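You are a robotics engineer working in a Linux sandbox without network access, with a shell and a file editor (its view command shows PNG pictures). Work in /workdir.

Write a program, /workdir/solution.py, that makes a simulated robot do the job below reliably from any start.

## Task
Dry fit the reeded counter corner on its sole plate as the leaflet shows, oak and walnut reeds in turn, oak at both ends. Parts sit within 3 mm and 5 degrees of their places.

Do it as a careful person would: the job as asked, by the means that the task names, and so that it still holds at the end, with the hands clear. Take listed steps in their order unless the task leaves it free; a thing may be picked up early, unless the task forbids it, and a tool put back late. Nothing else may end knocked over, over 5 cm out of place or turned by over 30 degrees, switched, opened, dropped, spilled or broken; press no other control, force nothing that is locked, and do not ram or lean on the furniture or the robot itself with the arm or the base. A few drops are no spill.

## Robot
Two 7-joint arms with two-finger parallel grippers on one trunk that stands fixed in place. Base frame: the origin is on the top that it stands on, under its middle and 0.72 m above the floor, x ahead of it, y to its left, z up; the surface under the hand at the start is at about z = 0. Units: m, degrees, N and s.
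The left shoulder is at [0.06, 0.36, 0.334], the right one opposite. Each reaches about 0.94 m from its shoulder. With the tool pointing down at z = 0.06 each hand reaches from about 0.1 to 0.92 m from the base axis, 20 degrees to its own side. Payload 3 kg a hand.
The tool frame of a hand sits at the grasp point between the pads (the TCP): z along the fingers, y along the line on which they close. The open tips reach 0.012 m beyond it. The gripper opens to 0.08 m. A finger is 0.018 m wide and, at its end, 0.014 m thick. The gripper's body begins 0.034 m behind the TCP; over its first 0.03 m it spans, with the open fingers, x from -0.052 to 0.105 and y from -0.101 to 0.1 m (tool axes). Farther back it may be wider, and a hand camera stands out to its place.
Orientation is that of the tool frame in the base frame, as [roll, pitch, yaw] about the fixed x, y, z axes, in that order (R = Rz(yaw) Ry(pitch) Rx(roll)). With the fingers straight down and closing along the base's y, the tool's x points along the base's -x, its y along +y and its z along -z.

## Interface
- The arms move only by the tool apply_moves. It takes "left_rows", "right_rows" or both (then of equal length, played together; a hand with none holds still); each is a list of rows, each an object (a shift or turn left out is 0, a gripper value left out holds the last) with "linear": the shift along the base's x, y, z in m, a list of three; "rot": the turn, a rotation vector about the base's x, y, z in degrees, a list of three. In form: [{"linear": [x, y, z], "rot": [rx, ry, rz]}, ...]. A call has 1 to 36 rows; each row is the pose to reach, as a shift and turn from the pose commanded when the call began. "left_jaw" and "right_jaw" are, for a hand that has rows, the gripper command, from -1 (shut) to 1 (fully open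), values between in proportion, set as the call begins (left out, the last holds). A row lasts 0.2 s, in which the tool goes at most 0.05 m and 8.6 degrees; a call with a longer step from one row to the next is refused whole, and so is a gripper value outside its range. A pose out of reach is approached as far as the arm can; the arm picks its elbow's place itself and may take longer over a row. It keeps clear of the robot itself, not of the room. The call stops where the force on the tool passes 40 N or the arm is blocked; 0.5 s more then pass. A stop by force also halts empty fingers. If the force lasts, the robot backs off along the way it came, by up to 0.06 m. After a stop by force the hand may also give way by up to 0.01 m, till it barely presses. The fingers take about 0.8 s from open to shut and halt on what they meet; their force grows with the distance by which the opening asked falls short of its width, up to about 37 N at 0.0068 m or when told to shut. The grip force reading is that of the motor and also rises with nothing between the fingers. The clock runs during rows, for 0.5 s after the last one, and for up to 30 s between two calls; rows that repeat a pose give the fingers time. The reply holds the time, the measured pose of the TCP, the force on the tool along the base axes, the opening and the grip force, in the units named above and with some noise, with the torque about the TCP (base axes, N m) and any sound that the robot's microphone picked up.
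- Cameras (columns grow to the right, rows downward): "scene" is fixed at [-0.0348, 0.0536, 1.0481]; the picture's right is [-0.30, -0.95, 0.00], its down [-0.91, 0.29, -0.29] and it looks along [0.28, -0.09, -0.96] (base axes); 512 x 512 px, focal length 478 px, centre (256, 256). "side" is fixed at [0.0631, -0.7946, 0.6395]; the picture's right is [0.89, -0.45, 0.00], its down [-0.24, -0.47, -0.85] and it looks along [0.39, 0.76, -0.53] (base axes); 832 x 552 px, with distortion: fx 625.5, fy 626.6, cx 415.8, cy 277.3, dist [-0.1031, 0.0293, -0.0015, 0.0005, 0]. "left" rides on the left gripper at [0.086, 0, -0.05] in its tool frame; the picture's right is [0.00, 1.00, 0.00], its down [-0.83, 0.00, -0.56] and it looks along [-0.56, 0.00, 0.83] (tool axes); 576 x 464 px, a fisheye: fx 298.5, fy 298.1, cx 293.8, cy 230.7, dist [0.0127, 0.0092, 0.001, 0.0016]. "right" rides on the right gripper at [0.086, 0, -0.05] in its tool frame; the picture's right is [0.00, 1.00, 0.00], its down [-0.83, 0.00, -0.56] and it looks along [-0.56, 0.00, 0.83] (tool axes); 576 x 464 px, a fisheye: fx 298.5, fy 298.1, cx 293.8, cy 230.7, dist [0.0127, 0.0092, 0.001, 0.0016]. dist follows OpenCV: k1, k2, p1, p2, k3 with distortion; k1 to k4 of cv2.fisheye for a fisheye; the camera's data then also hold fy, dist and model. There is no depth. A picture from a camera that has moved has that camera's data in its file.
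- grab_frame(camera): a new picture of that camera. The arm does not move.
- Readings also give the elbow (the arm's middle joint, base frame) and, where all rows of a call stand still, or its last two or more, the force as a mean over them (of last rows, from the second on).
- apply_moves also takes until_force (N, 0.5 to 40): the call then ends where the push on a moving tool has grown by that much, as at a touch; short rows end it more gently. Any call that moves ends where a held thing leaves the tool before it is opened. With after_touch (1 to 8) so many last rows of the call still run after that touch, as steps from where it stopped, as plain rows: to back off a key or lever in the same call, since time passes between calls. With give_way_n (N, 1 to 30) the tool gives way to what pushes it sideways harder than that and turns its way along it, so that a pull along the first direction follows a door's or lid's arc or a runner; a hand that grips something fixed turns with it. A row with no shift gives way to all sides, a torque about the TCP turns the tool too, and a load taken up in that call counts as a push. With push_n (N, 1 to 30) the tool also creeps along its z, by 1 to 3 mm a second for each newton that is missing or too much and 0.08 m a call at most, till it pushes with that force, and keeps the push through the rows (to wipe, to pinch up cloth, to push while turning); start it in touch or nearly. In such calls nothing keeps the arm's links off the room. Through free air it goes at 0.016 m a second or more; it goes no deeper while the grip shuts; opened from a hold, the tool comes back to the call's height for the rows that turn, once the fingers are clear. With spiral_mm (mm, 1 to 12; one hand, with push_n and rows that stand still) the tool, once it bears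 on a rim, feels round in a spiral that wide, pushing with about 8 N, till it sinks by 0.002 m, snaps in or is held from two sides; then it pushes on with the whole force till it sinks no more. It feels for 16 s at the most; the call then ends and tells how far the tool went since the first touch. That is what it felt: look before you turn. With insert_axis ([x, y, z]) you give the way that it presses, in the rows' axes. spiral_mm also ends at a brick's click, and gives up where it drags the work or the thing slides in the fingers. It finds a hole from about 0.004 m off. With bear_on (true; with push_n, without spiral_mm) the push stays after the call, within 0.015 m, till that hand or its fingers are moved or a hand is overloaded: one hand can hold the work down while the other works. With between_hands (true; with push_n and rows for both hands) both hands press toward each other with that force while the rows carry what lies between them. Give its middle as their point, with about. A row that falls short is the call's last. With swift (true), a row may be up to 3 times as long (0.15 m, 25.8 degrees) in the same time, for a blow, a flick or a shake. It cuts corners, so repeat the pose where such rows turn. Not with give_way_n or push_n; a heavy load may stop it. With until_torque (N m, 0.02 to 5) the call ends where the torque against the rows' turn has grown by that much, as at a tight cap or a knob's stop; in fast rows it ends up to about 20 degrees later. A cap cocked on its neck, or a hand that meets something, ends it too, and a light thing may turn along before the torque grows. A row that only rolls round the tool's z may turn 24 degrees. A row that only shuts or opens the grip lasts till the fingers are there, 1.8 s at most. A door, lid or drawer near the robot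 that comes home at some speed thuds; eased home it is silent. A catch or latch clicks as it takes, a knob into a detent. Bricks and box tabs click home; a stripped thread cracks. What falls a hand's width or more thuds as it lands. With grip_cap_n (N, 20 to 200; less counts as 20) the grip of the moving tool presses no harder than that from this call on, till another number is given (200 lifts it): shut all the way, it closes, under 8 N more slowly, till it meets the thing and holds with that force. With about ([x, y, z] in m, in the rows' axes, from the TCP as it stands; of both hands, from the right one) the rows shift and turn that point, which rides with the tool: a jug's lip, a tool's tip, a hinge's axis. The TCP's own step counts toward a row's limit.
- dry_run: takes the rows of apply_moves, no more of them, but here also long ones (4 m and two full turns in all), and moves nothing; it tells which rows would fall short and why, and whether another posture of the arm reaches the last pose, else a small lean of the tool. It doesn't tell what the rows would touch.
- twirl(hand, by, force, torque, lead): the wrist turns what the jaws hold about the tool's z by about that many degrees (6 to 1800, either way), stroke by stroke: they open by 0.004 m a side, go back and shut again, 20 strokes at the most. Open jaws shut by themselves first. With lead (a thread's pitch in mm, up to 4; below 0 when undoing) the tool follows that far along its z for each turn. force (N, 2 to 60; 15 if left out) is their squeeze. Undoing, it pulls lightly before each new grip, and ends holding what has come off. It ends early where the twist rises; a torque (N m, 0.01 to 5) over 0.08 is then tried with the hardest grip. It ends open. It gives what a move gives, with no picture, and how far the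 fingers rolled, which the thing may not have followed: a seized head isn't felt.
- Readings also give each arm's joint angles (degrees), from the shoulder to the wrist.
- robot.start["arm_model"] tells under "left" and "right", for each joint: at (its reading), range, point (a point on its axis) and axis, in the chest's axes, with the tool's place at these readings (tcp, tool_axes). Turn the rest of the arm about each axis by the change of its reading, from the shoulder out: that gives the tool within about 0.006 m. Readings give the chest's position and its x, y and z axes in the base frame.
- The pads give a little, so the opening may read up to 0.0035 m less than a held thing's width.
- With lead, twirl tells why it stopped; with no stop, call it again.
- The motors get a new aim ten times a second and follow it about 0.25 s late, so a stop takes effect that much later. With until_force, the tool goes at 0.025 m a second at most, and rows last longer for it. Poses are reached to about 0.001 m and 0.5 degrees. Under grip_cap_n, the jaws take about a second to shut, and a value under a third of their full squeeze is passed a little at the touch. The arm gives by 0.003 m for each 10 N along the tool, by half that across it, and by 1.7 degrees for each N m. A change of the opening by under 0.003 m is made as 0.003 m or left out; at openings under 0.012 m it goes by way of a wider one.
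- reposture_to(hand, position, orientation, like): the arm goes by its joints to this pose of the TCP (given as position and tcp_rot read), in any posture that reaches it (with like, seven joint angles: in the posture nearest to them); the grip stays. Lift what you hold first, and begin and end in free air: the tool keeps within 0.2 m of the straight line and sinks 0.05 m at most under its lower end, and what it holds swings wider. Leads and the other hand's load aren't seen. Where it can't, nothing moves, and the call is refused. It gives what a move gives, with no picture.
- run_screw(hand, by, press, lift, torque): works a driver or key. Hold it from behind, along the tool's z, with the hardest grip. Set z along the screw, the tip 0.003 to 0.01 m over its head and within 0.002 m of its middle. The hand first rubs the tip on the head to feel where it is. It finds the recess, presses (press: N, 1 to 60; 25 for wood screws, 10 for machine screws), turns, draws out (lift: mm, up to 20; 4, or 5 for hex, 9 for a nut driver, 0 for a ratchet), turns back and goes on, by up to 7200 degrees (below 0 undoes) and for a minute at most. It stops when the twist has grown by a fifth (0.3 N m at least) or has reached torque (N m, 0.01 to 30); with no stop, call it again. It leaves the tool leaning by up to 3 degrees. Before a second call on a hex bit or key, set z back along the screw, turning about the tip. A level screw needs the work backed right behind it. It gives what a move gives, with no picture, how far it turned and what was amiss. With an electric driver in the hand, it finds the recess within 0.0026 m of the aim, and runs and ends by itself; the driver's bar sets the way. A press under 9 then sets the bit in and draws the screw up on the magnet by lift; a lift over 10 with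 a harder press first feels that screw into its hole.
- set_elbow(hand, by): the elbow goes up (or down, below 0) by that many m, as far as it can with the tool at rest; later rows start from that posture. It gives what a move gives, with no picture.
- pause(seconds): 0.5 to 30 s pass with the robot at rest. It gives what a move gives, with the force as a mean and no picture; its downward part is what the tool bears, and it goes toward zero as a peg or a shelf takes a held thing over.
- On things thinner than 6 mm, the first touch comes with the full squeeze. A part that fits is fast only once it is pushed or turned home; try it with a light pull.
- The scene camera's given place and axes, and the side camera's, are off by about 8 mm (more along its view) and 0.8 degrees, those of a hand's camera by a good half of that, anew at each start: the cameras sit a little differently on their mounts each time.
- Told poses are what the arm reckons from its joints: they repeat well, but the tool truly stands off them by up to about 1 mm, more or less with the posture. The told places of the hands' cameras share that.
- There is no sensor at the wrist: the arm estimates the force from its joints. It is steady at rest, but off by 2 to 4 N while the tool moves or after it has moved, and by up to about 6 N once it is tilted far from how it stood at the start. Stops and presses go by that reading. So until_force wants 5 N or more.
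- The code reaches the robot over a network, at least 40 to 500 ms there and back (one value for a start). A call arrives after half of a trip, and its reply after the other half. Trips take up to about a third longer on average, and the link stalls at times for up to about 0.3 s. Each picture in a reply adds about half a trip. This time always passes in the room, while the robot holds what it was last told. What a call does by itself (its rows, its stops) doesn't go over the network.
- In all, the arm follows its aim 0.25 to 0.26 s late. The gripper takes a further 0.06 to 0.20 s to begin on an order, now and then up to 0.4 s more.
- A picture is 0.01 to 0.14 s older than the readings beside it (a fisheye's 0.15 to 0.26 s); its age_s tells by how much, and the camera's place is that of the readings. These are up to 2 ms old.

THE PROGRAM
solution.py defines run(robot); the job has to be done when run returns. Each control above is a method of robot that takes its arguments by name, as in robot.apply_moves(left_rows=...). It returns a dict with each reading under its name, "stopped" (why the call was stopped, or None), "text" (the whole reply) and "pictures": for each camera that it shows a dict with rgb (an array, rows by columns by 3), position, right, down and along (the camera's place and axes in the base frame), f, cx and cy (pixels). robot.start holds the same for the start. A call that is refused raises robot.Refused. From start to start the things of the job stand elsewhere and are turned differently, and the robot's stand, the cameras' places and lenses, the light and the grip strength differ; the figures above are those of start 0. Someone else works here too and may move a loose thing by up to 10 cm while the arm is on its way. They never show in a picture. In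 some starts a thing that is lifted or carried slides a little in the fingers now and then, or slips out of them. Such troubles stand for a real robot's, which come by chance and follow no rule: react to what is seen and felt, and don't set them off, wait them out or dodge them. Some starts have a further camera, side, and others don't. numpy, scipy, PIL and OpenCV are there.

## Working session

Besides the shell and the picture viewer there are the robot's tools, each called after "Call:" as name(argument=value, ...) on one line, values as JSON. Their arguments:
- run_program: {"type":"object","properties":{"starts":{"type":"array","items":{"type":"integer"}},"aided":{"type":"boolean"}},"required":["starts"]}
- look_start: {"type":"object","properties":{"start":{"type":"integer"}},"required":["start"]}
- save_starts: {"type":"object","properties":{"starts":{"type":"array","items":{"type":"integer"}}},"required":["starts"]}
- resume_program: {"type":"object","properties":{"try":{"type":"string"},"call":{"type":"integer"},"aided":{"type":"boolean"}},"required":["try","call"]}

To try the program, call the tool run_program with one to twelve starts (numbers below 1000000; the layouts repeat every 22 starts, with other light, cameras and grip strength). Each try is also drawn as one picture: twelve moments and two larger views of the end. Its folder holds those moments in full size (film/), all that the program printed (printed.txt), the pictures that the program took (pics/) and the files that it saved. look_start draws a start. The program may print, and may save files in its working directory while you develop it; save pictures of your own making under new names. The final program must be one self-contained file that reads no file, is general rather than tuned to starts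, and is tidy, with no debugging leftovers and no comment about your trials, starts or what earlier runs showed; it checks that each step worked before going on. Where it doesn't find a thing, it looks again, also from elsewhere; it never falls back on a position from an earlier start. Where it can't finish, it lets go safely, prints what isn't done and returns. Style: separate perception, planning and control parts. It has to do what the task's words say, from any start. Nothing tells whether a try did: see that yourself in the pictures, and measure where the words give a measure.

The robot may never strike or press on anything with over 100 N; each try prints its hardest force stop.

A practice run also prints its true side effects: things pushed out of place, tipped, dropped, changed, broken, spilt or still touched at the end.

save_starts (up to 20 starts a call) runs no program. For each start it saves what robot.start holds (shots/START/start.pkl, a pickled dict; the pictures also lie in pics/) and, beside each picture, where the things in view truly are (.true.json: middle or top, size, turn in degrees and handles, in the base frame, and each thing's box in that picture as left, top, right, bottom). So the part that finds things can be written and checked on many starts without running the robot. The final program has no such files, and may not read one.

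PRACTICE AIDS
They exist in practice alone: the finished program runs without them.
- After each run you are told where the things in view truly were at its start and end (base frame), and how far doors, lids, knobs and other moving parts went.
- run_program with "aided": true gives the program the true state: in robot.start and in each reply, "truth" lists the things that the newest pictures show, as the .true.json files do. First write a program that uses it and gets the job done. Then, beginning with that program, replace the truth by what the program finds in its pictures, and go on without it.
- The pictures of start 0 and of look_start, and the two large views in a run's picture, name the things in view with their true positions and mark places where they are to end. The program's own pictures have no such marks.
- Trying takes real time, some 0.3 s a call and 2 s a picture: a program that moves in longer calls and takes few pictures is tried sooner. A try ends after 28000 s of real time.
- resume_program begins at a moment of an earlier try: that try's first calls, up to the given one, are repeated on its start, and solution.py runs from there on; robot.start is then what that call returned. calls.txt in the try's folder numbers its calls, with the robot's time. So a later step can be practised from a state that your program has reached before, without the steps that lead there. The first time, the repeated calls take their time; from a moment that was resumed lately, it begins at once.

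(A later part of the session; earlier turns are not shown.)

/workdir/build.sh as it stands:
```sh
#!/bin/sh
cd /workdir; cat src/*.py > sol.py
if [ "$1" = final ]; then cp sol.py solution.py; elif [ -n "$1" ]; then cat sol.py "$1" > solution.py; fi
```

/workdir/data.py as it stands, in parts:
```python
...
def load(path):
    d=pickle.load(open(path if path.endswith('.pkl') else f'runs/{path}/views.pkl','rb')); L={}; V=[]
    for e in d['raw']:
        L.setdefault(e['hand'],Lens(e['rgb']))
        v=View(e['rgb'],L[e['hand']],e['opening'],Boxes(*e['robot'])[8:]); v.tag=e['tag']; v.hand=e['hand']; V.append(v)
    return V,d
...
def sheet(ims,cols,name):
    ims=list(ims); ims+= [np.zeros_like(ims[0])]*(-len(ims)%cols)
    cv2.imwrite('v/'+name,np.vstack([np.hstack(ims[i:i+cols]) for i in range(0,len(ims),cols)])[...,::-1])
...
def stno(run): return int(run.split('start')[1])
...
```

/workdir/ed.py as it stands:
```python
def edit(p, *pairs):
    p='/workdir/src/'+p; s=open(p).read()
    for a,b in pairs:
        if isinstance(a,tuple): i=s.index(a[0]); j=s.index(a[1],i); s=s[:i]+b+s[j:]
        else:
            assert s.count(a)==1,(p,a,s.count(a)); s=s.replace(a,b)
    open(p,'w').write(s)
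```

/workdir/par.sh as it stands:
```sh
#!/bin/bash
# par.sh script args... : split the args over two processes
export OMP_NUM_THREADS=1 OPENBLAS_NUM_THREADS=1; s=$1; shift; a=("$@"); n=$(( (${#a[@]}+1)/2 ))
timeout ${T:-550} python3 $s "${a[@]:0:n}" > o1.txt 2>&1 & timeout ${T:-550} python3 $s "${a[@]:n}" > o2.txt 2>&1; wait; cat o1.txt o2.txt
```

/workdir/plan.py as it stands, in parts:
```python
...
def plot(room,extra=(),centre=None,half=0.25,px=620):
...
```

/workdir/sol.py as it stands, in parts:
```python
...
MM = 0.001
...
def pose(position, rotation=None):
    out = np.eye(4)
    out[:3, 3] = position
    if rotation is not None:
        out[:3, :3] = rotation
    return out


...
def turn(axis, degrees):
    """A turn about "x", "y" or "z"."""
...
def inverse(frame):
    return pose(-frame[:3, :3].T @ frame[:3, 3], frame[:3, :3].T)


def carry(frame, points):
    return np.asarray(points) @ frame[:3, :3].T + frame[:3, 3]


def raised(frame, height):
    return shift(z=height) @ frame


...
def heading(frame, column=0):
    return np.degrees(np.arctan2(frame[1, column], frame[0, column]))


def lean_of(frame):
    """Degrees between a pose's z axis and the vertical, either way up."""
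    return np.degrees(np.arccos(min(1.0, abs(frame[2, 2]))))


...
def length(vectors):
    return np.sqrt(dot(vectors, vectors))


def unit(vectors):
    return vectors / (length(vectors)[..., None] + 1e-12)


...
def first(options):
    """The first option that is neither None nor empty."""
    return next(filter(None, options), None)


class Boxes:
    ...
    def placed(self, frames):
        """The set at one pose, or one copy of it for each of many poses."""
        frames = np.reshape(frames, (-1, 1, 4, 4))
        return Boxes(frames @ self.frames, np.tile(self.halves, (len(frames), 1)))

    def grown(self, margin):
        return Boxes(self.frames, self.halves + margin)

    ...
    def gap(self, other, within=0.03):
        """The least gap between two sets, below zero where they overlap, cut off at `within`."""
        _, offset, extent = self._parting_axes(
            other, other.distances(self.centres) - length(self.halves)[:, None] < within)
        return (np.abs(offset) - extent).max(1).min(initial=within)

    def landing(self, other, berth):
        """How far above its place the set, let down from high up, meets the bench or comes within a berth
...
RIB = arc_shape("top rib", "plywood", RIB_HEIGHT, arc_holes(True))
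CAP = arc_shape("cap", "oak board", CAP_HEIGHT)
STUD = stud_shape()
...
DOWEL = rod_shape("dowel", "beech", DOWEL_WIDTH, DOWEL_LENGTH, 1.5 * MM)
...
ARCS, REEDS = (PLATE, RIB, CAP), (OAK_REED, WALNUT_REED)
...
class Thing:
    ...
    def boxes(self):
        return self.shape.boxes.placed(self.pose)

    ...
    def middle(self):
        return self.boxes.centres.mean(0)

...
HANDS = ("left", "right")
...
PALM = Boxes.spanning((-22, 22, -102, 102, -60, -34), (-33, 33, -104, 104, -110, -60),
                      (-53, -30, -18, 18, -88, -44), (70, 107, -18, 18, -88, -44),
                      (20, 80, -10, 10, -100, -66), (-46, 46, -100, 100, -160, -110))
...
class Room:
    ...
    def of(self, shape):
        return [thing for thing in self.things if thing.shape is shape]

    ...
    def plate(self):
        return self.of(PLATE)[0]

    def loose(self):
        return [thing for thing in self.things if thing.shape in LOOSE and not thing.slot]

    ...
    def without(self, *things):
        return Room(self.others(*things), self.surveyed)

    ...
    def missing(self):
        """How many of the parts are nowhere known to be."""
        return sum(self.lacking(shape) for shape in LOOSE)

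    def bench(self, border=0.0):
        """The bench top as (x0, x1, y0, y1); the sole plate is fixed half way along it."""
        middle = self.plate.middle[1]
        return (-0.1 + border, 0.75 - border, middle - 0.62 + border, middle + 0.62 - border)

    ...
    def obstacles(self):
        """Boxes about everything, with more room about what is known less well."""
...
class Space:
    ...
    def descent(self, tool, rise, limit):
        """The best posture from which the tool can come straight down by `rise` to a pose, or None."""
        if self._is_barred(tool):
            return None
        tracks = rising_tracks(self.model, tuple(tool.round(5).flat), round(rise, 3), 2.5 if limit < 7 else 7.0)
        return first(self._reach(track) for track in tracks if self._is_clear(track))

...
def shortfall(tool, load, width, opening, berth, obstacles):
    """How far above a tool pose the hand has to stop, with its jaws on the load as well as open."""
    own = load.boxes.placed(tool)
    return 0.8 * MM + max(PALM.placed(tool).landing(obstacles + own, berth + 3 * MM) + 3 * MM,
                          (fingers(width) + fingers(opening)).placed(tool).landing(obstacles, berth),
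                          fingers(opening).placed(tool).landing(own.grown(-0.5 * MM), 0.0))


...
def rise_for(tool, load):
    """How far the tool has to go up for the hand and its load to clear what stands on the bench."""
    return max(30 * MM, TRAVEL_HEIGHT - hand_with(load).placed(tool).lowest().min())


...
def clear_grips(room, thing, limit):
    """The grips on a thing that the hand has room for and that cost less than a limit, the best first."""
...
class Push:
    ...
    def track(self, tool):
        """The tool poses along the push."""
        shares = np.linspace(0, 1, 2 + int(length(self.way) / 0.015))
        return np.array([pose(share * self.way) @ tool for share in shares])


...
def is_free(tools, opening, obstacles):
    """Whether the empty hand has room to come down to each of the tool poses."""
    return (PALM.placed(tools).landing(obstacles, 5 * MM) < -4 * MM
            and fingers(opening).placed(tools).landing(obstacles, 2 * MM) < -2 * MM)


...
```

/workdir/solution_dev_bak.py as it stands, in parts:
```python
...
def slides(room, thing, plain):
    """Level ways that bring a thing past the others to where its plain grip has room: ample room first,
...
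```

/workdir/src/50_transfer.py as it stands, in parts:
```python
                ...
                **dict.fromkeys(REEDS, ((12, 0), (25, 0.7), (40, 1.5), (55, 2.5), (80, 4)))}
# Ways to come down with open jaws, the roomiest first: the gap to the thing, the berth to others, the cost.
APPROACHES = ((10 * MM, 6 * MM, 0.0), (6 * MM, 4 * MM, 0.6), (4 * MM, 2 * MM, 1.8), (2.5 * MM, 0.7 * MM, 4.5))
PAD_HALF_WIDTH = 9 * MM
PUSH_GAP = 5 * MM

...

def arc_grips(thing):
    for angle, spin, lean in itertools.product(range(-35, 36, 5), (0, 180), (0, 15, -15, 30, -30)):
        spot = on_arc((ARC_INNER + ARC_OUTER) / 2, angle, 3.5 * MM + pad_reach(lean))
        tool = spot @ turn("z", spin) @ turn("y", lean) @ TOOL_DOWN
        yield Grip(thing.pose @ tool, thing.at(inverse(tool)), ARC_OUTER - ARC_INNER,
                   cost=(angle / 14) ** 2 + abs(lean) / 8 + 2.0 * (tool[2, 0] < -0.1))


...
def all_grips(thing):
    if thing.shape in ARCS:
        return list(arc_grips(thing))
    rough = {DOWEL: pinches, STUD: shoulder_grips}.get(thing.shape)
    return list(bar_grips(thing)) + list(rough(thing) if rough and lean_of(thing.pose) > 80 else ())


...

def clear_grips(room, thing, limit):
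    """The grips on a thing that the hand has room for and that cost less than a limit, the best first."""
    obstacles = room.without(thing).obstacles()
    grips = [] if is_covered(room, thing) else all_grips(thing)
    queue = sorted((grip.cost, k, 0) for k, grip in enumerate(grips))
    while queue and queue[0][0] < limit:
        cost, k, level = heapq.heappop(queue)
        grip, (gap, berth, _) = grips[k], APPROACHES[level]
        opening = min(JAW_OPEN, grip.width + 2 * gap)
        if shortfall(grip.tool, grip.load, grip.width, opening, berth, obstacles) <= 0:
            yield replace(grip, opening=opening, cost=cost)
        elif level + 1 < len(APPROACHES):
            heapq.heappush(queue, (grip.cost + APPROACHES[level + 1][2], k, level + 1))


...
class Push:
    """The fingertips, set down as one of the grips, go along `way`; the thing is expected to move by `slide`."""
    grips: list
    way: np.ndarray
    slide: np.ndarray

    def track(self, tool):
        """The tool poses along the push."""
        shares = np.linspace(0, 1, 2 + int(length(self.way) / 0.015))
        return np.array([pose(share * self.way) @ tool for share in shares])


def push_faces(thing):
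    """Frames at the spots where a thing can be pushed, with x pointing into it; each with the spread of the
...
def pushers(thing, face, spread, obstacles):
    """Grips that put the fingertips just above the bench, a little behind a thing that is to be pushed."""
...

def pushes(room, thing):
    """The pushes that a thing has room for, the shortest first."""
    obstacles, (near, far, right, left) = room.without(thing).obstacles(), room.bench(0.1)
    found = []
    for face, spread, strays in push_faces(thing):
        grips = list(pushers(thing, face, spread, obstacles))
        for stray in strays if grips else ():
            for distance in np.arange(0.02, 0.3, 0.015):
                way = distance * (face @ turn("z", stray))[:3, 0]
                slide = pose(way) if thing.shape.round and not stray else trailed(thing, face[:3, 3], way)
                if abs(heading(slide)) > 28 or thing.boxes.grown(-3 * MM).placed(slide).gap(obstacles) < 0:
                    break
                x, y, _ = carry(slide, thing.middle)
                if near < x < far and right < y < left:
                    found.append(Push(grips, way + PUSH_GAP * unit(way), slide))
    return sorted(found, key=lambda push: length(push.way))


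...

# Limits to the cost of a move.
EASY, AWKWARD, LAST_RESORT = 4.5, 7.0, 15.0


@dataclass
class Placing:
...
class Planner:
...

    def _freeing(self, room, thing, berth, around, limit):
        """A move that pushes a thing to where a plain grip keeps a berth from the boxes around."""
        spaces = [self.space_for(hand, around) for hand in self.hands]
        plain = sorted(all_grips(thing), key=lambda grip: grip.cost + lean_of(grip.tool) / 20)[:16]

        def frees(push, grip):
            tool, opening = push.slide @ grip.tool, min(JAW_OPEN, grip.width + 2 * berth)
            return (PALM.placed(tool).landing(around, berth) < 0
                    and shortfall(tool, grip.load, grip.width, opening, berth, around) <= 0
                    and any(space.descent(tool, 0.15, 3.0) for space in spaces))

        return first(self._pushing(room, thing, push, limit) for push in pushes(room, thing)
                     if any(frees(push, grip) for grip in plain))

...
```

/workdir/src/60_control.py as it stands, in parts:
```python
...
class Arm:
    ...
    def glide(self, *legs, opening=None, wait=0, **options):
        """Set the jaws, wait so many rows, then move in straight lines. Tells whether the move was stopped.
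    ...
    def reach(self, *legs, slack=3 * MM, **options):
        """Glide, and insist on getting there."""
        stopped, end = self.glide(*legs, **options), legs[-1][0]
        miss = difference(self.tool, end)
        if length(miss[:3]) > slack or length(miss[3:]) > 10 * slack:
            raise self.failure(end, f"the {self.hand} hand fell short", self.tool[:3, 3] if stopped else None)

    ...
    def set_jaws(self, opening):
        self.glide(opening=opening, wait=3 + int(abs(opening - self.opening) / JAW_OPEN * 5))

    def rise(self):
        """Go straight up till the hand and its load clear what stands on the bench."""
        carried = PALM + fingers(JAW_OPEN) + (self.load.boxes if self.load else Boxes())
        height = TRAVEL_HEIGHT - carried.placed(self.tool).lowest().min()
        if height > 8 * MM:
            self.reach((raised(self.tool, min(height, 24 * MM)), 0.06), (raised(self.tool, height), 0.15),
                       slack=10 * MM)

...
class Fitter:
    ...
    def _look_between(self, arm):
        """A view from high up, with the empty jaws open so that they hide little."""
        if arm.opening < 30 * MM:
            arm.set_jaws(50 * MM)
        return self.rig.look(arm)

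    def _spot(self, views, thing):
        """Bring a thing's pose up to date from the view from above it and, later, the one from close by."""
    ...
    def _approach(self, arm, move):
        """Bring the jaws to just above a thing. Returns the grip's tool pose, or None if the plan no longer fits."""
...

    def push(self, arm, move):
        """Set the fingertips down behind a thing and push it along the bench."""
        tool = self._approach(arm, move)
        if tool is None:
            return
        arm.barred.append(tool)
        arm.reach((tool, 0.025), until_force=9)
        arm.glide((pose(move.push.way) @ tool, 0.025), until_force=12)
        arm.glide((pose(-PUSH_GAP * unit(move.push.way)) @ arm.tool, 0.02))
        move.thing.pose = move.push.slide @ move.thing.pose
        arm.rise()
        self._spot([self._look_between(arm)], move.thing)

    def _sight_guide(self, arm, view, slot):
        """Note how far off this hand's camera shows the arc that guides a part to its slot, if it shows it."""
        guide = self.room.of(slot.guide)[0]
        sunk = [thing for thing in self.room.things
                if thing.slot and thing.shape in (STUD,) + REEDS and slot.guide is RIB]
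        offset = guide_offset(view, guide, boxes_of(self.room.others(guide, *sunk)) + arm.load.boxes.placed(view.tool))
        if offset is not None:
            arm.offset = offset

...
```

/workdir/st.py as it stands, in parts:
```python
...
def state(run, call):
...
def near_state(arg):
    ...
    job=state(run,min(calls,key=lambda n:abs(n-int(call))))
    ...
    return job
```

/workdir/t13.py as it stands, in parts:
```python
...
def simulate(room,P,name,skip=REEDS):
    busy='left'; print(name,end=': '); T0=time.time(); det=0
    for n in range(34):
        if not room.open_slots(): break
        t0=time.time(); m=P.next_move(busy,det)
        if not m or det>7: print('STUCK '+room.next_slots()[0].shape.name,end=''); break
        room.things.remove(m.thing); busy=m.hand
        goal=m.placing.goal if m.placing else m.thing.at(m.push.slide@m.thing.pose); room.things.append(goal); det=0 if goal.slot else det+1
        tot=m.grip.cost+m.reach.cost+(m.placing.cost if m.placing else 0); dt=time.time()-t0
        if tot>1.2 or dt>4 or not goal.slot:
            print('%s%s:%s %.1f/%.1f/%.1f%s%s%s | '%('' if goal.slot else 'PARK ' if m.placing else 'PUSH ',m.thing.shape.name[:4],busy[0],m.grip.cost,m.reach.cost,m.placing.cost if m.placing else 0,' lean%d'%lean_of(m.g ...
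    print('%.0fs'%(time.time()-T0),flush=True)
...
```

```bash
cd /workdir && grep '^\[' runs/031_start71/log.txt | cut -c1-190 | head -32; python3 - <<'E'
from plan import *
import glob
run='031_start71'; calls=sorted(int(f.split('state')[-1][:-4]) for f in glob.glob(f'runs/{run}/state*.pkl')); print(calls)
job=state(run,calls[1]); ims=[plot(job.room,half=.65,px=560)]
job=state(run,calls[4]); ims+=[plot(job.room,half=.65,px=560)]
sheet(ims,2,'a.png')
E
```

```text
[68 374s] RECOUNT 125s lacking {'stud': 1}
[110 518s] RECOUNT 12s lacking {}
[110 525s] PLAN 7s left cap [ 241.06 -374.1    11.  ] -> [357.9  393.44  11.  ] cost 8.9/2.9/0.7 lean 30 open 69
[116 556s]    _spot cap v30 [ 0.93  1.27  0.   -0.    0.    0.41] sup 0.96 n 212
[119 561s]    _spot cap v31 [ 0.44  0.56  0.    0.    0.   -0.06] sup 0.95 n 309
[121 565s]    move left F [ 1.2 -0.2  0.2] w 70.0 z 17.9 stop: None 
[125 579s]   load v32 [-1.53 -0.1   0.22  0.3   4.   -0.34] sup 0.83 n 58
[131 604s]   load v33 [-2.71  0.13  0.28  0.55 13.69 -0.94] sup 0.89 n 65
[136 632s]   load v34 [ 0.16 -0.03 -0.82 -0.02  6.49  0.36] sup 0.83 n 71
[137 639s]    move left F [0.9 1.1 0.2] w 58.3 z 24.9 stop: stopped in row 9 (left hand): the force on the tool changed by as much as was asked; the commanded pose now lies on the row's line
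[141 648s]    _check cap v35 [-3.76  2.15  0.    0.   -0.   -1.06] sup 0.46 n 203
[142 651s] MISHAP the cap does not seem to sit right [0.36 0.39 0.01]
[154 704s] RECOUNT 20s lacking {'walnut reed': 1}
[193 864s] RECOUNT 23s lacking {}
[193 865s] PLAN 1s left stud [ 284.28 -232.23   20.  ] -> slot0 cost 1.7/0.0/0.0 lean 15 open 38
[199 906s]    _spot stud v52 [ 0.81  0.66  0.   -0.   -0.    0.23] sup 0.90 n 138
[202 912s]    _spot stud v53 [ 0.18  0.02  0.   -0.    0.    0.03] sup 0.90 n 268
[204 917s]    move left F [ 1.5 -0.5  0.1] w 37.6 z 19.9 stop: None 
[211 948s]   load v54 [-0.11  0.14 -1.1   0.09  0.05  0.12] sup 0.76 n 74
[211 948s]   guide None
[214 962s]    move left F [-0.7  1.7 -1.1] w 17.6 z 91.3 stop: None 
[215 966s]    move left F [-2.1  2.7  6.7] w 17.6 z 82.1 stop: None 
[219 977s]   seat v55 True
[219 977s] PLAN 0s left stud [ 333.74 -193.1    51.  ] -> slot1 cost 0.0/0.0/0.0 lean 0 open 38
[223 988s]    _spot stud v56 [ 0.01  0.47 -0.    0.    0.    0.23] sup 0.87 n 94
[226 994s]    _spot stud v57 [ 0.5   0.68  0.   -0.    0.    0.05] sup 0.87 n 228
[228 999s]    move left F [1.1 0.  0.5] w 37.6 z 80.0 stop: None 
[234 1026s]   load v58 [-0.17  0.23 -0.42  0.26 -0.25  0.13] sup 0.77 n 145
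[234 1026s]   guide [ 0.19  0.66  0.29 -0.04  0.    0.05]
[237 1038s]    move left F [0.8 0.3 0.9] w 17.6 z 96.2 stop: None 
[238 1040s]    move left F [-0.1  0.6  4.3] w 17.6 z 88.1 stop: None 
[242 1048s]   seat v59 True
[2, 68, 110, 131, 142, 154, 193, 219, 242]
```

View /workdir/v/a.png

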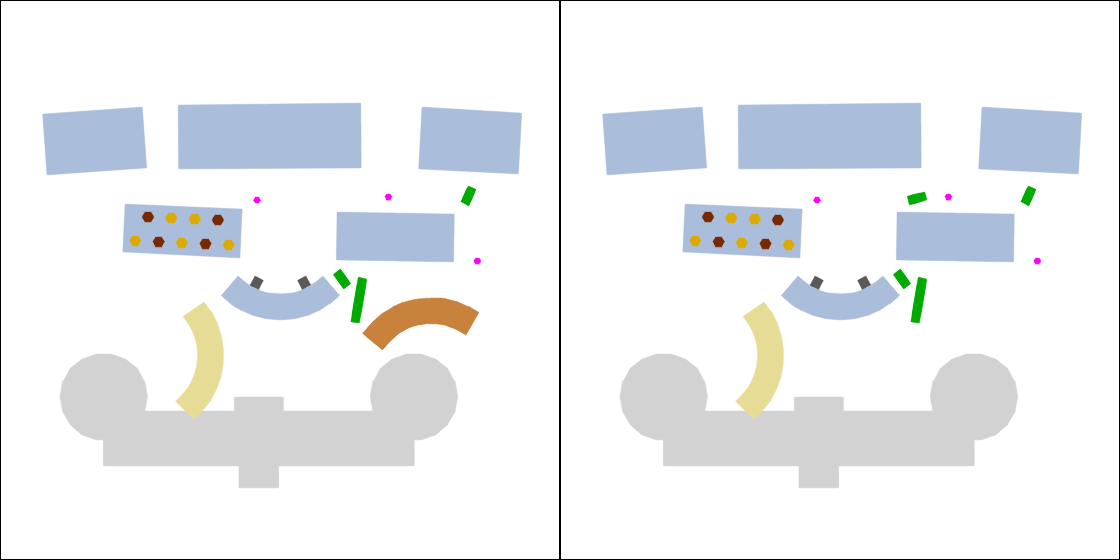

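```bash
cd /workdir && cat > t46.py <<'E'
from st import *
import re
rows=[]
for run in sorted(glob.glob('runs/0[123]*')):
    try: L=open(run+'/log.txt').read().split('\n')
    except: continue
    cur=None
    for l in L:
        m=re.search(r'PLAN \d+s (\w+) (cap|top rib) .*-> (\S+).*lean (\d+)',l)
        if 'PLAN' in l or 'END' in l or 'slipped' in l:
            if cur and cur[3]: rows.append(cur)
            cur=[run[5:],m.group(2),int(m.group(4)),[],None] if m else None
        m=re.search(r'load v(\d+) \[(.*)\] sup ([\d.]+)',l)
        if m and cur:
            v=np.array(m.group(2).split(),float); cur[3].append(round(v[4],1))
            if cur[4] is None:
                try:
                    e=pickle.load(open(f'{run}/view{int(m.group(1)):03d}.pkl','rb')); p=inverse(e['load'][0][1])[:3,3]; cur[4]=round(np.degrees(np.arctan2(p[1],p[0])))
                except Exception as ex: cur[4]=-99
for r in sorted(rows,key=lambda r:(r[1],abs(r[4]))):
    if abs(r[4])>=10 and r[4]!=-99: print(r[1],r[4],'lean',r[2],r[0],[float(x) for x in r[3]])
E
python3 t46.py
cat > t47.py <<'E'
from plan import *
job=near_state(sys.argv[1]); room=job.room; P=job.planner; cap=room.of(CAP if len(sys.argv)<3 else RIB)[0]
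for g in clear_grips(room,cap,15):
    p=inverse(g.load.pose)[:3,3]
    for h in HANDS:
        sp=P.space_for(h,room.without(cap).obstacles())
        r=sp.descent(g.tool,rise_for(g.tool,g.load),15)
        if r: print(h,'angle',round(np.degrees(np.arctan2(p[1],p[0]))),'lean',round(lean_of(g.tool)),'cost %.1f reach %.1f'%(g.cost,r.cost))
E
python3 t47.py 031_start71:110 | head -30
```

```text
cap 10 lean 0 017_start16 [-0.6]
cap -10 lean 30 017_start17 [0.3]
cap -10 lean 15 024_start28 [0.0, -0.2]
cap 10 lean 0 025_start48 [0.1, -0.1]
cap -10 lean 0 025_start62 [0.1, -0.3, -3.8]
cap 15 lean 0 017_start15 [-0.5]
cap -20 lean 30 013_start20 [-0.4]
cap -20 lean 0 017_start13 [-0.0]
cap -25 lean 0 025_start62 [-0.4, 0.3]
cap 30 lean 30 013_start12 [-12.1, -13.0]
cap -30 lean 30 031_start71 [4.0, 13.7, 6.5]
cap 35 lean 15 024_start34 [-0.5, -0.4]
cap 35 lean 15 025_start56 [9.9, 0.3]
top rib 10 lean 0 011_start0 [0.1, 0.0, 0.0]
top rib 10 lean 0 013_start0 [-0.0]
top rib -10 lean 0 013_start19 [-0.5]
top rib 10 lean 30 017_start13 [-0.1]
top rib 10 lean 15 017_start16 [-3.2]
top rib -10 lean 15 017_start4 [-4.8]
top rib -10 lean 0 017_start6 [-0.1]
top rib 10 lean 0 017_start8 [0.0]
top rib -10 lean 30 024_start26 [0.1, 0.1]
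top rib -10 lean 0 024_start28 [-0.4, -0.4]
top rib -10 lean 0 024_start36 [-0.1, -0.1]
top rib 10 lean 0 024_start43 [-0.5, -0.5]
top rib -10 lean 0 025_start58 [0.1, 0.1]
top rib -10 lean 0 025_start63 [-0.1, -0.2]
top rib 10 lean 0 025_start65 [-0.2, -0.2]
top rib -10 lean 0 031_start72 [-0.2, -0.3]
top rib 15 lean 0 025_start44 [-0.0, 0.0]
top rib 15 lean 0 025_start56 [-0.4, -0.4]
top rib 20 lean 0 013_start12 [-0.1]
top rib -20 lean 0 013_start20 [-0.1]
top rib 20 lean 30 017_start15 [0.3]
top rib 20 lean 0 024_start34 [-0.1, -0.1]
top rib 20 lean 0 025_start56 [-0.1, -0.1]
top rib 25 lean 0 024_start26 [-0.2, 0.3]
top rib -30 lean 0 013_start11 [-0.0]
top rib -30 lean 0 024_start33 [-0.3, -0.2]
top rib -30 lean 0 025_start55 [0.1, 0.4]
left angle -30 lean 30 cost 8.9 reach 2.9
left angle -25 lean 15 cost 9.6 reach 1.3
left angle -25 lean 30 cost 11.4 reach 1.2
left angle -25 lean 15 cost 11.6 reach 0.4
```

```bash
cd /workdir && python3 - <<'E'
from ed import edit
edit('50_transfer.py',
("""    for angle, spin, lean in itertools.product(range(-35, 36, 5), (0, 180), (0, 15, -15, 30, -30)):
""","""    most = OFF_CENTRE[thing.shape]
    for angle, spin, lean in itertools.product(range(-most, most + 1, 5), (0, 180), (0, 15, -15, 30, -30)):
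"""),
("""# Ways to come down""","""# How many degrees from its middle an arc may be held before its weight turns it in the jaws.
OFF_CENTRE = {RIB: 35, CAP: 25}
# Ways to come down"""))
E
./build.sh; cat > t48.py <<'E'
# planner simulation from the first surveyed state of dev runs
from plan import *
from t13 import simulate
for run in sys.argv[1:]:
    for c in sorted(int(f.split('state')[-1][:-4]) for f in glob.glob(f'runs/{run}/state*.pkl')):
        job=near_state(f'{run}:{c}')
        if job.room.surveyed and not job.room.missing(): break
    simulate(job.room,job.planner,'%s(%d)'%(run[4:],stno(run)%22))
E
T=570 ./par.sh t48.py 031_start71 025_start56 024_start34 025_start44 025_start45 025_start46 024_start25 025_start48 031_start72 017_start7 017_start8 025_start53 025_start54 025_start55 017_start13 025_start58 017_start15 017_start16 017_start17 025_start62 025_start63 013_start20 025_start65 | cut -c1-330
```

```text
start71(5): PARK cap:l 9.6/1.3/2.1 lean15 6s[0.36 0.39 0.01] | stud:l 1.7/0.0/0.0 lean15 | dowe:r 0.0/0.6/1.0 | 15s
start56(12): PARK dowe:l 0.0/0.0/0.0 16s[ 0.44 -0.08  0.01] | PARK top :r 2.6/0.0/0.0 15s[0.26 0.32 0.01] | stud:l 1.3/0.0/0.0 lean30 14s | stud:r 1.3/0.0/1.0 lean29 11s | stud:l 0.0/0.0/0.0 10s | stud:r 0.0/0.0/0.0 10s | top :r 2.0/0.0/0.6 10s | oak :r 0.0/0.0/0.5 11s | oak :r 0.0/0.0/0.5 9s | oak :r 0.0/0.0/0.5 11s | oak :l 0.
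start34(12): PARK dowe:l 0.0/0.0/0.0 17s[ 0.44 -0.08  0.01] | stud:l 1.3/0.0/0.0 lean30 16s | stud:r 1.3/0.0/0.9 lean29 11s | stud:l 0.0/0.0/0.0 10s | stud:r 0.0/0.0/0.0 10s | top :r 2.0/0.0/0.6 11s | oak :r 0.0/0.0/0.5 11s | oak :r 0.0/0.0/0.5 10s | oak :r 0.0/0.0/0.5 8s | oak :l 0.0/0.0/0.5 9s | oak :l 0.0/0.8/0.5 9s | waln:l 
start55(11): PARK top :r 4.6/0.0/0.0[0.3  0.31 0.01] | PARK dowe:r 0.0/0.2/0.0[ 0.58 -0.19  0.01] | stud:r 1.7/0.3/0.0 lean15 | oak :l 0.0/0.0/1.7 | dowe:l 2.5/0.0/0.5 lean15 | 14s
start13(13): top :l 4.3/0.9/0.5 lean30 | oak :l 0.0/1.2/1.5 | oak :l 1.9/0.0/1.7 lean15 | PARK oak :l 0.0/0.0/0.0 5s[0.42 0.22 0.05] | PARK oak :l 0.0/0.8/0.0[0.42 0.22 0.05] | waln:r 1.9/0.0/0.5 lean15 | waln:r 1.9/0.0/0.5 lean14 | waln:l 1.9/0.2/0.9 lean14 | PARK waln:l 0.0/0.0/0.0[0.42 0.22 0.05] | cap:r 2.0/0.0/0.0 | 31s
start58(14): PARK stud:r 4.6/0.0/0.0 6s[ 0.46 -0.15  0.01] | PARK stud:r 2.0/0.0/0.0[ 0.2  -0.03  0.05] | top :r 0.5/0.0/1.3 | dowe:l 2.5/0.0/0.5 lean14 | dowe:l 1.9/0.0/0.5 lean15 | cap:r 3.9/0.6/0.0 lean30 | 23s
start15(15): PARK cap:r 1.1/0.0/0.0[ 0.45 -0.16  0.04] | top :l 5.8/1.5/0.0 lean30 5s | oak :l 0.0/0.3/1.3 | oak :r 1.9/0.0/0.5 lean14 | oak :l 1.9/0.0/1.2 lean14 | waln:l 0.0/0.0/2.3 | dowe:r 1.8/0.0/0.3 | 18s
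start16(16): PARK dowe:r 0.0/0.0/0.1[ 0.2  -0.01  0.01] | top :l 2.4/0.4/0.1 lean15 | oak :l 0.0/0.3/1.2 | oak :l 1.9/0.0/1.1 lean15 | oak :l 1.9/0.0/2.3 lean15 | waln:l 0.0/0.0/2.2 | waln:l 1.9/0.0/1.6 lean14 | waln:l 3.8/0.0/0.6 lean29 | dowe:l 0.0/0.0/2.4 5s | cap:l 0.5/0.0/1.3 | 27s
start17(17): PARK cap:r 4.9/1.1/0.0 lean30 7s[0.34 0.24 0.01] | PARK dowe:l 0.6/0.0/0.1[0.24 0.04 0.01] | PARK stud:r 0.0/0.0/0.9[ 0.36 -0.22  0.05] | PARK stud:r 0.0/0.0/0.9[ 0.36 -0.22  0.05] | PARK top :r 0.1/0.0/0.0[0.2  0.16 0.01] | top :l 3.8/0.4/0.0 lean29 | PARK dowe:r 0.0/0.0/0.0 22s[0.22 0.06 0.01] | PARK dowe:r 5.6/0.
start62(18): PARK dowe:l 0.6/0.0/0.0 4s[0.4  0.06 0.01] | PUSH cap:r 0.0/0.0/0.0 lean49 9s[ 0.22 -0.23  0.01] | stud:r 2.8/0.0/0.0 lean45 | 21s
start63(19): PARK stud:l 2.7/0.0/0.0 8s[0.2  0.01 0.02] | PARK waln:l 0.0/0.0/0.0 5s[0.54 0.11 0.05] | PARK dowe:l 0.0/0.0/0.0 7s[ 0.3  -0.39  0.01] | PARK stud:l 4.0/0.0/0.0 5s[ 0.48 -0.09  0.01] | stud:l 1.7/0.0/0.0 lean14 | stud:l 3.0/0.0/0.3 lean14 | PARK stud:r 5.0/0.0/0.0 lean14 4s[ 0.48 -0.09  0.01] | PARK stud:l 3.0/0.0/
start20(20): PARK dowe:l 0.0/0.0/0.3 8s[0.2  0.03 0.01] | PARK dowe:l 1.9/0.0/0.5 lean14 7s[0.22 0.11 0.01] | PARK oak :r 2.5/0.0/0.0 lean15 7s[0.38 0.29 0.05] | PARK waln:r 2.5/0.0/0.0 lean14[0.4  0.19 0.05] | PARK oak :r 4.3/1.2/0.0 lean30 5s[ 0.2  -0.05  0.05] | PARK oak :r 5.5/0.2/0.9 lean29 46s[ 0.28 -0.41  0.05] | PARK wal
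```

```bash
cd /workdir && cat o1.txt o2.txt | awk '{print $1, "...", substr($0,length($0)-110)}'; python3 - <<'E'
from plan import *
job=near_state('025_start56:69'); sheet([plot(job.room,half=.65,px=560),plot(job.room,centre=job.room.of(CAP)[0].middle,half=.25,px=560)],2,'a.png')
E
```

```text
start71(5): ... t71(5): PARK cap:l 9.6/1.3/2.1 lean15 6s[0.36 0.39 0.01] | stud:l 1.7/0.0/0.0 lean15 | dowe:r 0.0/0.6/1.0 | 15s
start56(12): ... /0.0/0.5 13s | dowe:r 0.0/0.0/0.3 15s | dowe:l 0.0/0.1/0.3 20s | dowe:r 10.0/0.7/0.6 lean55 83s | STUCK cap338s
start34(12): ... 5] | top :l 0.0/1.9/0.0 | dowe:r 1.9/0.5/1.7 lean15 8s | dowe:l 0.0/1.9/0.3 4s | cap:r 3.9/0.7/0.0 lean30 | 28s
start55(11): ... 0/0.2/0.0[ 0.58 -0.19  0.01] | stud:r 1.7/0.3/0.0 lean15 | oak :l 0.0/0.0/1.7 | dowe:l 2.5/0.0/0.5 lean15 | 14s
start13(13): ... /0.0/0.5 lean14 | waln:l 1.9/0.2/0.9 lean14 | PARK waln:l 0.0/0.0/0.0[0.42 0.22 0.05] | cap:r 2.0/0.0/0.0 | 31s
start58(14): ... ] | top :r 0.5/0.0/1.3 | dowe:l 2.5/0.0/0.5 lean14 | dowe:l 1.9/0.0/0.5 lean15 | cap:r 3.9/0.6/0.0 lean30 | 23s
start15(15): ... 0.3/1.3 | oak :r 1.9/0.0/0.5 lean14 | oak :l 1.9/0.0/1.2 lean14 | waln:l 0.0/0.0/2.3 | dowe:r 1.8/0.0/0.3 | 18s
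start16(16): ... 0/2.2 | waln:l 1.9/0.0/1.6 lean14 | waln:l 3.8/0.0/0.6 lean29 | dowe:l 0.0/0.0/2.4 5s | cap:l 0.5/0.0/1.3 | 27s
start17(17): ...  0.0/0.0/0.0 22s[0.22 0.06 0.01] | PARK dowe:r 5.6/0.5/0.0 lean45 31s[0.22 0.06 0.01] | cap:l 0.1/1.6/0.0 | 77s
start62(18): ... /0.0 4s[0.4  0.06 0.01] | PUSH cap:r 0.0/0.0/0.0 lean49 9s[ 0.22 -0.23  0.01] | stud:r 2.8/0.0/0.0 lean45 | 21s
start63(19): ... ] | PARK stud:l 3.0/0.0/0.0 lean14 11s[ 0.52 -0.05  0.05] | top :r 0.5/0.0/1.3 | cap:r 3.9/1.5/0.0 lean29 | 54s
start20(20): ...  -0.41  0.05] | PARK waln:r 3.8/0.7/1.3 lean29 45s[ 0.36 -0.01  0.05] | stud:r 2.1/0.3/0.0 59s | STUCK stud244s
```

View /workdir/v/a.png

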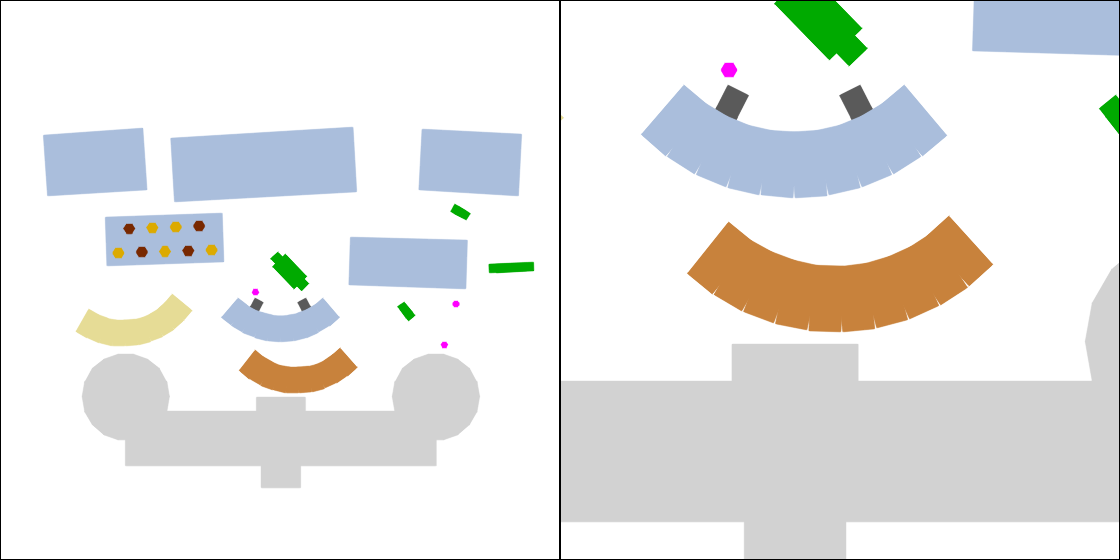

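```bash
cd /workdir; grep start20 o2.txt; ls runs | grep -E "start(20|42|64)$"; python3 - <<'E'
from plan import *
run='013_start20'
for c in sorted(int(f.split('state')[-1][:-4]) for f in glob.glob(f'runs/{run}/state*.pkl')):
    job=near_state(f'{run}:{c}')
    if job.room.surveyed and not job.room.missing(): break
print(c,[(t.shape.name,t.middle.round(3)) for t in job.room.loose() if t.shape in (STUD,DOWEL)])
sheet([plot(job.room,half=.65,px=560),plot(job.room,centre=job.room.plate.middle,half=.25,px=560)],2,'a.png')
E
grep '^\[' runs/013_start20/log.txt | grep -E "PLAN|MISHAP" | cut -c1-150 | head -12
```

```text
start20(20): PARK dowe:l 0.0/0.0/0.3 8s[0.2  0.03 0.01] | PARK dowe:l 1.9/0.0/0.5 lean14 7s[0.22 0.11 0.01] | PARK oak :r 2.5/0.0/0.0 lean15 7s[0.38 0.29 0.05] | PARK waln:r 2.5/0.0/0.0 lean14[0.4  0.19 0.05] | PARK oak :r 4.3/1.2/0.0 lean30 5s[ 0.2  -0.05  0.05] | PARK oak :r 5.5/0.2/0.9 lean29 46s[ 0.28 -0.41  0.05] | PARK waln:r 3.8/0.7/1.3 lean29 45s[ 0.36 -0.01  0.05] | stud:r 2.1/0.3/0.0 59s | STUCK stud244s
008_start20
013_start20
66 [('stud', array([ 0.476, -0.615,  0.051])), ('stud', array([ 0.523, -0.299,  0.051])), ('stud', array([ 0.52 , -0.546,  0.051])), ('stud', array([ 0.4  , -0.246,  0.051])), ('dowel', array([ 0.197, -0.302,  0.014])), ('dowel', array([ 0.204, -0.221,  0.014])), ('dowel', array([ 0.504, -0.436,  0.014]))]
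[66 558s] PLAN 40s left dowel [ 203.53 -221.12   14.  ] -> [200.  31.  14.] cost 0.0/0.1/0.3 lean 0 open 32
[86 663s] PLAN 12s left dowel [ 196.59 -302.1    14.  ] -> [220. 111.  14.] cost 1.9/0.0/0.3 lean 14 open 32
[97 697s] MISHAP the dowel slipped out of the left hand [ 0.2  -0.3   0.16]
[111 759s] PLAN 26s left dowel [ 197.08 -299.9    14.  ] -> [220. 111.  14.] cost 1.9/0.0/0.4 lean 15 open 32
[130 837s] PLAN 14s left oak reed [ 437.14 -112.46   58.5 ] -> [200.  -49.   52.5] cost 2.5/0.0/0.0 lean 15 open 34
[149 917s] PLAN 5s left walnut reed [442.84 -58.66  58.5 ] -> [ 260.  -409.    52.5] cost 2.5/0.0/0.0 lean 14 open 34
[169 993s] PLAN 6s left oak reed [447.27  -4.56  58.5 ] -> [ 360.  -149.    52.5] cost 4.3/1.1/0.0 lean 29 open 34
[191 1131s] PLAN 75s right oak reed [457.48 102.65  58.5 ] -> [380.  291.   52.5] cost 5.5/0.2/0.0 lean 29 open 30
[213 1310s] PLAN 93s right walnut reed [452.66  48.56  58.5 ] -> [400.  191.   52.5] cost 3.8/0.3/0.0 lean 29 open 41
[232 1523s] PLAN 128s right stud [ 400.31 -245.93   51.  ] -> slot0 cost 2.1/0.3/0.0 lean 0 open 52
[253 1715s] PLAN 107s None
[297 1868s] PLAN 0s right stud [ 523.21 -298.62   51.  ] -> slot2 cost 0.0/0.0/0.8 lean 0 open 38
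```

View /workdir/v/a.png

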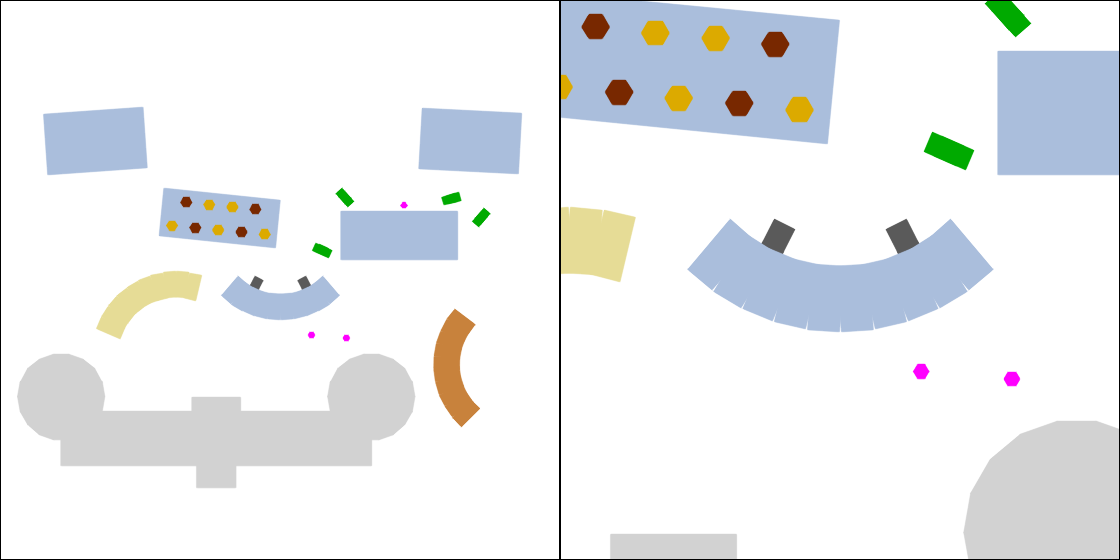

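```bash
cd /workdir && for r in runs/0{17,24,25,31}_*; do grep -m1 RECOUNT $r/log.txt | grep -v "lacking {}" | sed "s|^|$r |"; done; python3 - <<'E'
from ed import edit
edit('50_transfer.py',
('''def arc_grips(thing):
    most = OFF_CENTRE[thing.shape]
    for angle, spin, lean in itertools.product(range(-most, most + 1, 5), (0, 180), (0, 15, -15, 30, -30)):
''','''def arc_grips(thing, dragging=False):
    most = 40 if dragging else OFF_CENTRE[thing.shape]
    for angle, spin, lean in itertools.product(range(-most, most + 1, 5), (0, 180), (0, 15, -15, 30, -30)):
'''),
("""                   cost=(angle / 14) ** 2 + abs(lean) / 8""","""                   cost=(angle / (40 if dragging else 14)) ** 2 + abs(lean) / 8"""),
('''def clear_grips(room, thing, limit):''','''def clear_grips(room, thing, limit, choice=all_grips):'''),
('''else all_grips(thing)
    queue''','''else list(choice(thing))
    queue'''),
('''    """The fingertips, set down as one of the grips, go along `way`; the thing is expected to move by `slide`."""
    grips: list
    way: np.ndarray
    slide: np.ndarray
''','''    """The fingertips, set down as one of the grips, go along `way`; the thing is expected to move by `slide`.

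    A thing that is `held` is dragged between the jaws.
    """
    grips: list
    way: np.ndarray
    slide: np.ndarray
    held: bool = False
'''),
(('def pushes(room, thing):','# ====='),'''def slides(room, thing, direction, motion):
    """The ways along a direction that a thing has room for, each with its motion."""
    obstacles, (near, far, right, left) = room.without(thing).obstacles(), room.bench(0.1)
    for distance in np.arange(0.02, 0.3, 0.015):
        slide = motion(distance * direction)
        if abs(heading(slide)) > 28 or thing.boxes.grown(-3 * MM).placed(slide).gap(obstacles) < 0:
            return
        x, y, _ = carry(slide, thing.middle)
        if near < x < far and right < y < left:
            yield distance * direction, slide


def pushes(room, thing):
    """The pushes that a thing has room for, the shortest first."""
    obstacles, found = room.without(thing).obstacles(), []
    for face, spread, strays in push_faces(thing):
        grips = list(pushers(thing, face, spread, obstacles))
        for stray in strays if grips else ():
            motion = pose if thing.shape.round and not stray else partial(trailed, thing, face[:3, 3])
            found += [Push(grips, way + PUSH_GAP * unit(way), slide)
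                      for way, slide in slides(room, thing, (face @ turn("z", stray))[:3, 0], motion)]
    return sorted(found, key=lambda push: length(push.way))


def drags(room, thing):
    """The ways in which an arc can be dragged along the bench, the shortest first."""
    grips = list(itertools.islice(clear_grips(room, thing, AWKWARD, partial(arc_grips, dragging=True)), 24))
    found = [Push(grips, way, slide, held=True) for bearing in range(0, 360 if grips else 0, 10)
             for way, slide in slides(room, thing, turn("z", bearing)[:3, 0], pose)]
    return sorted(found, key=lambda push: length(push.way))


'''),
("""# Limits to the cost of a move.
EASY, AWKWARD, LAST_RESORT = 4.5, 7.0, 15.0


""",""),
("""PAD_HALF_WIDTH = 9 * MM
""","""# Limits to the cost of a move.
EASY, AWKWARD, LAST_RESORT = 4.5, 7.0, 15.0
PAD_HALF_WIDTH = 9 * MM
"""),
("""    def _freeing(self, room, thing, berth, around, limit):""","""    def _freeing(self, room, thing, berth, around, limit, choice=pushes):"""),
("""for push in pushes(room, thing)
                     if any""","""for push in choice(room, thing)
                     if any"""),
("""        obstacles = room.without(thing).obstacles()
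        for berth in (14 * MM, 6 * MM):
            yield self._freeing(room, thing, berth, obstacles, limit)
""","""        obstacles = room.without(thing).obstacles()
        for choice, berth in itertools.product([drags] * (thing.shape in ARCS) + [pushes], (14 * MM, 6 * MM)):
            yield self._freeing(room, thing, berth, obstacles, limit, choice)
"""))
edit('60_control.py',
(('    def push(self, arm, move):','    def _sight_guide'),'''    def push(self, arm, move):
        """Set the fingertips down behind a thing and push it along the bench, or else beside it and drag it."""
        tool, push = self._approach(arm, move), move.push
        if tool is None:
            return
        arm.barred.append(tool)
        arm.reach((tool, 0.025), until_force=9)
        if push.held:
            arm.set_jaws(0.0)
            tool = raised(tool, 1.5 * MM)
            arm.glide((tool, 0.01))
        arm.glide((pose(push.way) @ tool, 0.025), until_force=12)
        if push.held:
            arm.set_jaws(move.grip.opening)
        else:
            arm.glide((pose(-PUSH_GAP * unit(push.way)) @ arm.tool, 0.02))
        move.thing.pose = push.slide @ move.thing.pose
        arm.rise()
        self._spot([self._look_between(arm)], move.thing)

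'''))
E
./build.sh; sed -i "s/'PUSH ',m.thing/'DRAG ' if m.push.held else 'PUSH ',m.thing/" t13.py; T=400 ./par.sh t48.py 025_start56 025_start62 024_start34 024_start40 | cut -c1-400
```

```text
runs/031_start71 [68 374s] RECOUNT 125s lacking {'stud': 1}
start56(12): PARK dowe:l 0.0/0.0/0.0 22s[ 0.44 -0.08  0.01] | PARK top :r 2.6/0.0/0.0 21s[0.26 0.32 0.01] | stud:l 1.3/0.0/0.0 lean30 21s | stud:r 1.3/0.0/1.0 lean29 19s | stud:l 0.0/0.0/0.0 17s | stud:r 0.0/0.0/0.0 16s | top :r 2.0/0.0/0.6 16s | oak :r 0.0/0.0/0.5 13s | oak :r 0.0/0.0/0.5 13s | oak :r 0.0/0.0/0.5 13s | oak :l 0.0/0.0/0.5 13s | oak :l 0.0/0.8/0.5 13s | waln:l 0.0/0.1/0.7 15s | wal
start62(18): PARK dowe:l 0.6/0.0/0.0[0.4  0.06 0.01] | PUSH cap:r 0.0/0.0/0.0 lean49 6s[ 0.22 -0.23  0.01] | stud:r 2.8/0.0/0.0 lean45 | start34(12): PARK dowe:l 0.0/0.0/0.0 24s[ 0.44 -0.08  0.01] | stud:l 1.3/0.0/0.0 lean30 21s | stud:r 1.3/0.0/0.9 lean29 17s | stud:l 0.0/0.0/0.0 18s | stud:r 0.0/0.0/0.0 17s | top :r 2.0/0.0/0.6 17s | oak :r 0.0/0.0/0.5 13s | oak :r 0.0/0.0/0.5 13s | oak :r 0.0/0
start40(18): PARK dowe:l 0.6/0.0/0.0[0.4  0.06 0.01] | PUSH cap:r 0.0/0.0/0.0 lean49 9s[ 0.22 -0.23  0.01] | stud:r 2.8/0.0/0.0 lean45 | 18s
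```

```bash
cd /workdir && cat > t49.py <<'E'
from plan import *
job=near_state('025_start56:69'); room=job.room; P=job.planner; cap=room.of(CAP)[0]
for g in clear_grips(room,cap,15,partial(arc_grips,dragging=True)):
    p=inverse(g.load.pose)[:3,3]
    rs=[P.space_for(h,room.without(cap).obstacles()).descent(g.tool,rise_for(g.tool,g.load),15) for h in HANDS]
    print('angle',round(np.degrees(np.arctan2(p[1],p[0]))),'lean',round(lean_of(g.tool)),'cost %.1f open %d'%(g.cost,g.opening*1e3),[r and round(r.cost,1) for r in rs])
D=drags(room,cap); far={}
for d in D: far[round(np.degrees(np.arctan2(d.way[1],d.way[0])))]=round(length(d.way)*1e3)
print(far)
E
python3 t49.py
```

```text
angle 40 lean 0 cost 1.0 open 78 [0.0, None]
angle 40 lean 15 cost 4.7 open 66 [0.0, None]
angle 35 lean 15 cost 5.2 open 69 [0.0, None]
angle 40 lean 15 cost 6.7 open 66 [0.0, None]
{120: 20, 0: 35, 10: 35, 20: 35, 30: 50, 40: 50, 50: 65, 60: 65, 70: 80, 80: 125, 90: 290, 100: 80, 110: 35, 130: 20, -130: 20, -120: 20, -110: 35, -100: 290, -90: 290, -80: 215, -70: 80, -60: 50, -50: 35, -40: 35, -30: 35, -20: 35, -10: 20}
```

```bash
cd /workdir && cat >> t49.py <<'E'
obs=room.without(cap).obstacles(); spaces=[P.space_for(h,obs) for h in HANDS]
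plain = sorted(all_grips(cap), key=lambda grip: grip.cost + lean_of(grip.tool) / 20)[:16]
print(cap.middle, D[0].grips[0].tool[:3,3])
for d in D:
    b=round(np.degrees(np.arctan2(d.way[1],d.way[0])))
    if b in (-70,-80,-90) and length(d.way)<.16:
        fr=[[int(PALM.placed(d.slide@g.tool).landing(obs,6*MM)<0 and shortfall(d.slide@g.tool,g.load,g.width,.07,6*MM,obs)<=0), int(any(s.descent(d.slide@g.tool,.15,3.) for s in spaces))] for g in plain]
        g=d.grips[0]; tools=d.track(g.tool)
        print(b,round(length(d.way)*1e3),np.sum(fr,0),np.all(fr,1).sum(),is_free(tools,g.opening,obs),bool(spaces[0].descent(tools[-1],rise_for(tools[-1],g.load),15)))
E
python3 t49.py | tail -28
```

```text
angle 40 lean 15 cost 6.7 open 66 [0.0, None]
{120: 20, 0: 35, 10: 35, 20: 35, 30: 50, 40: 50, 50: 65, 60: 65, 70: 80, 80: 125, 90: 290, 100: 80, 110: 35, 130: 20, -130: 20, -120: 20, -110: 35, -100: 290, -90: 290, -80: 215, -70: 80, -60: 50, -50: 35, -40: 35, -30: 35, -20: 35, -10: 20}
[ 0.115 -0.041  0.011] [ 0.14  -0.145  0.015]
-90 20 [ 0 10] 0 False True
-80 20 [ 0 10] 0 False True
-70 20 [ 0 10] 0 False True
-80 35 [ 0 12] 0 False True
-90 35 [ 0 11] 0 False True
-70 35 [ 0 12] 0 False True
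-90 50 [ 0 10] 0 False False
-80 50 [ 0 12] 0 False False
-70 50 [ 0 12] 0 False True
-90 65 [0 8] 0 False False
-80 65 [ 0 11] 0 False False
-70 65 [ 0 14] 0 False False
-90 80 [0 8] 0 False False
-80 80 [ 0 11] 0 False False
-70 80 [ 0 14] 0 False False
-90 95 [0 9] 0 False False
-80 95 [ 0 15] 0 False False
-90 110 [0 7] 0 False False
-80 110 [ 0 16] 0 False False
-90 125 [0 5] 0 False False
-80 125 [ 0 14] 0 False False
-80 140 [ 0 10] 0 False False
-90 140 [0 4] 0 False False
-90 155 [0 4] 0 False False
-80 155 [0 8] 0 False False
```

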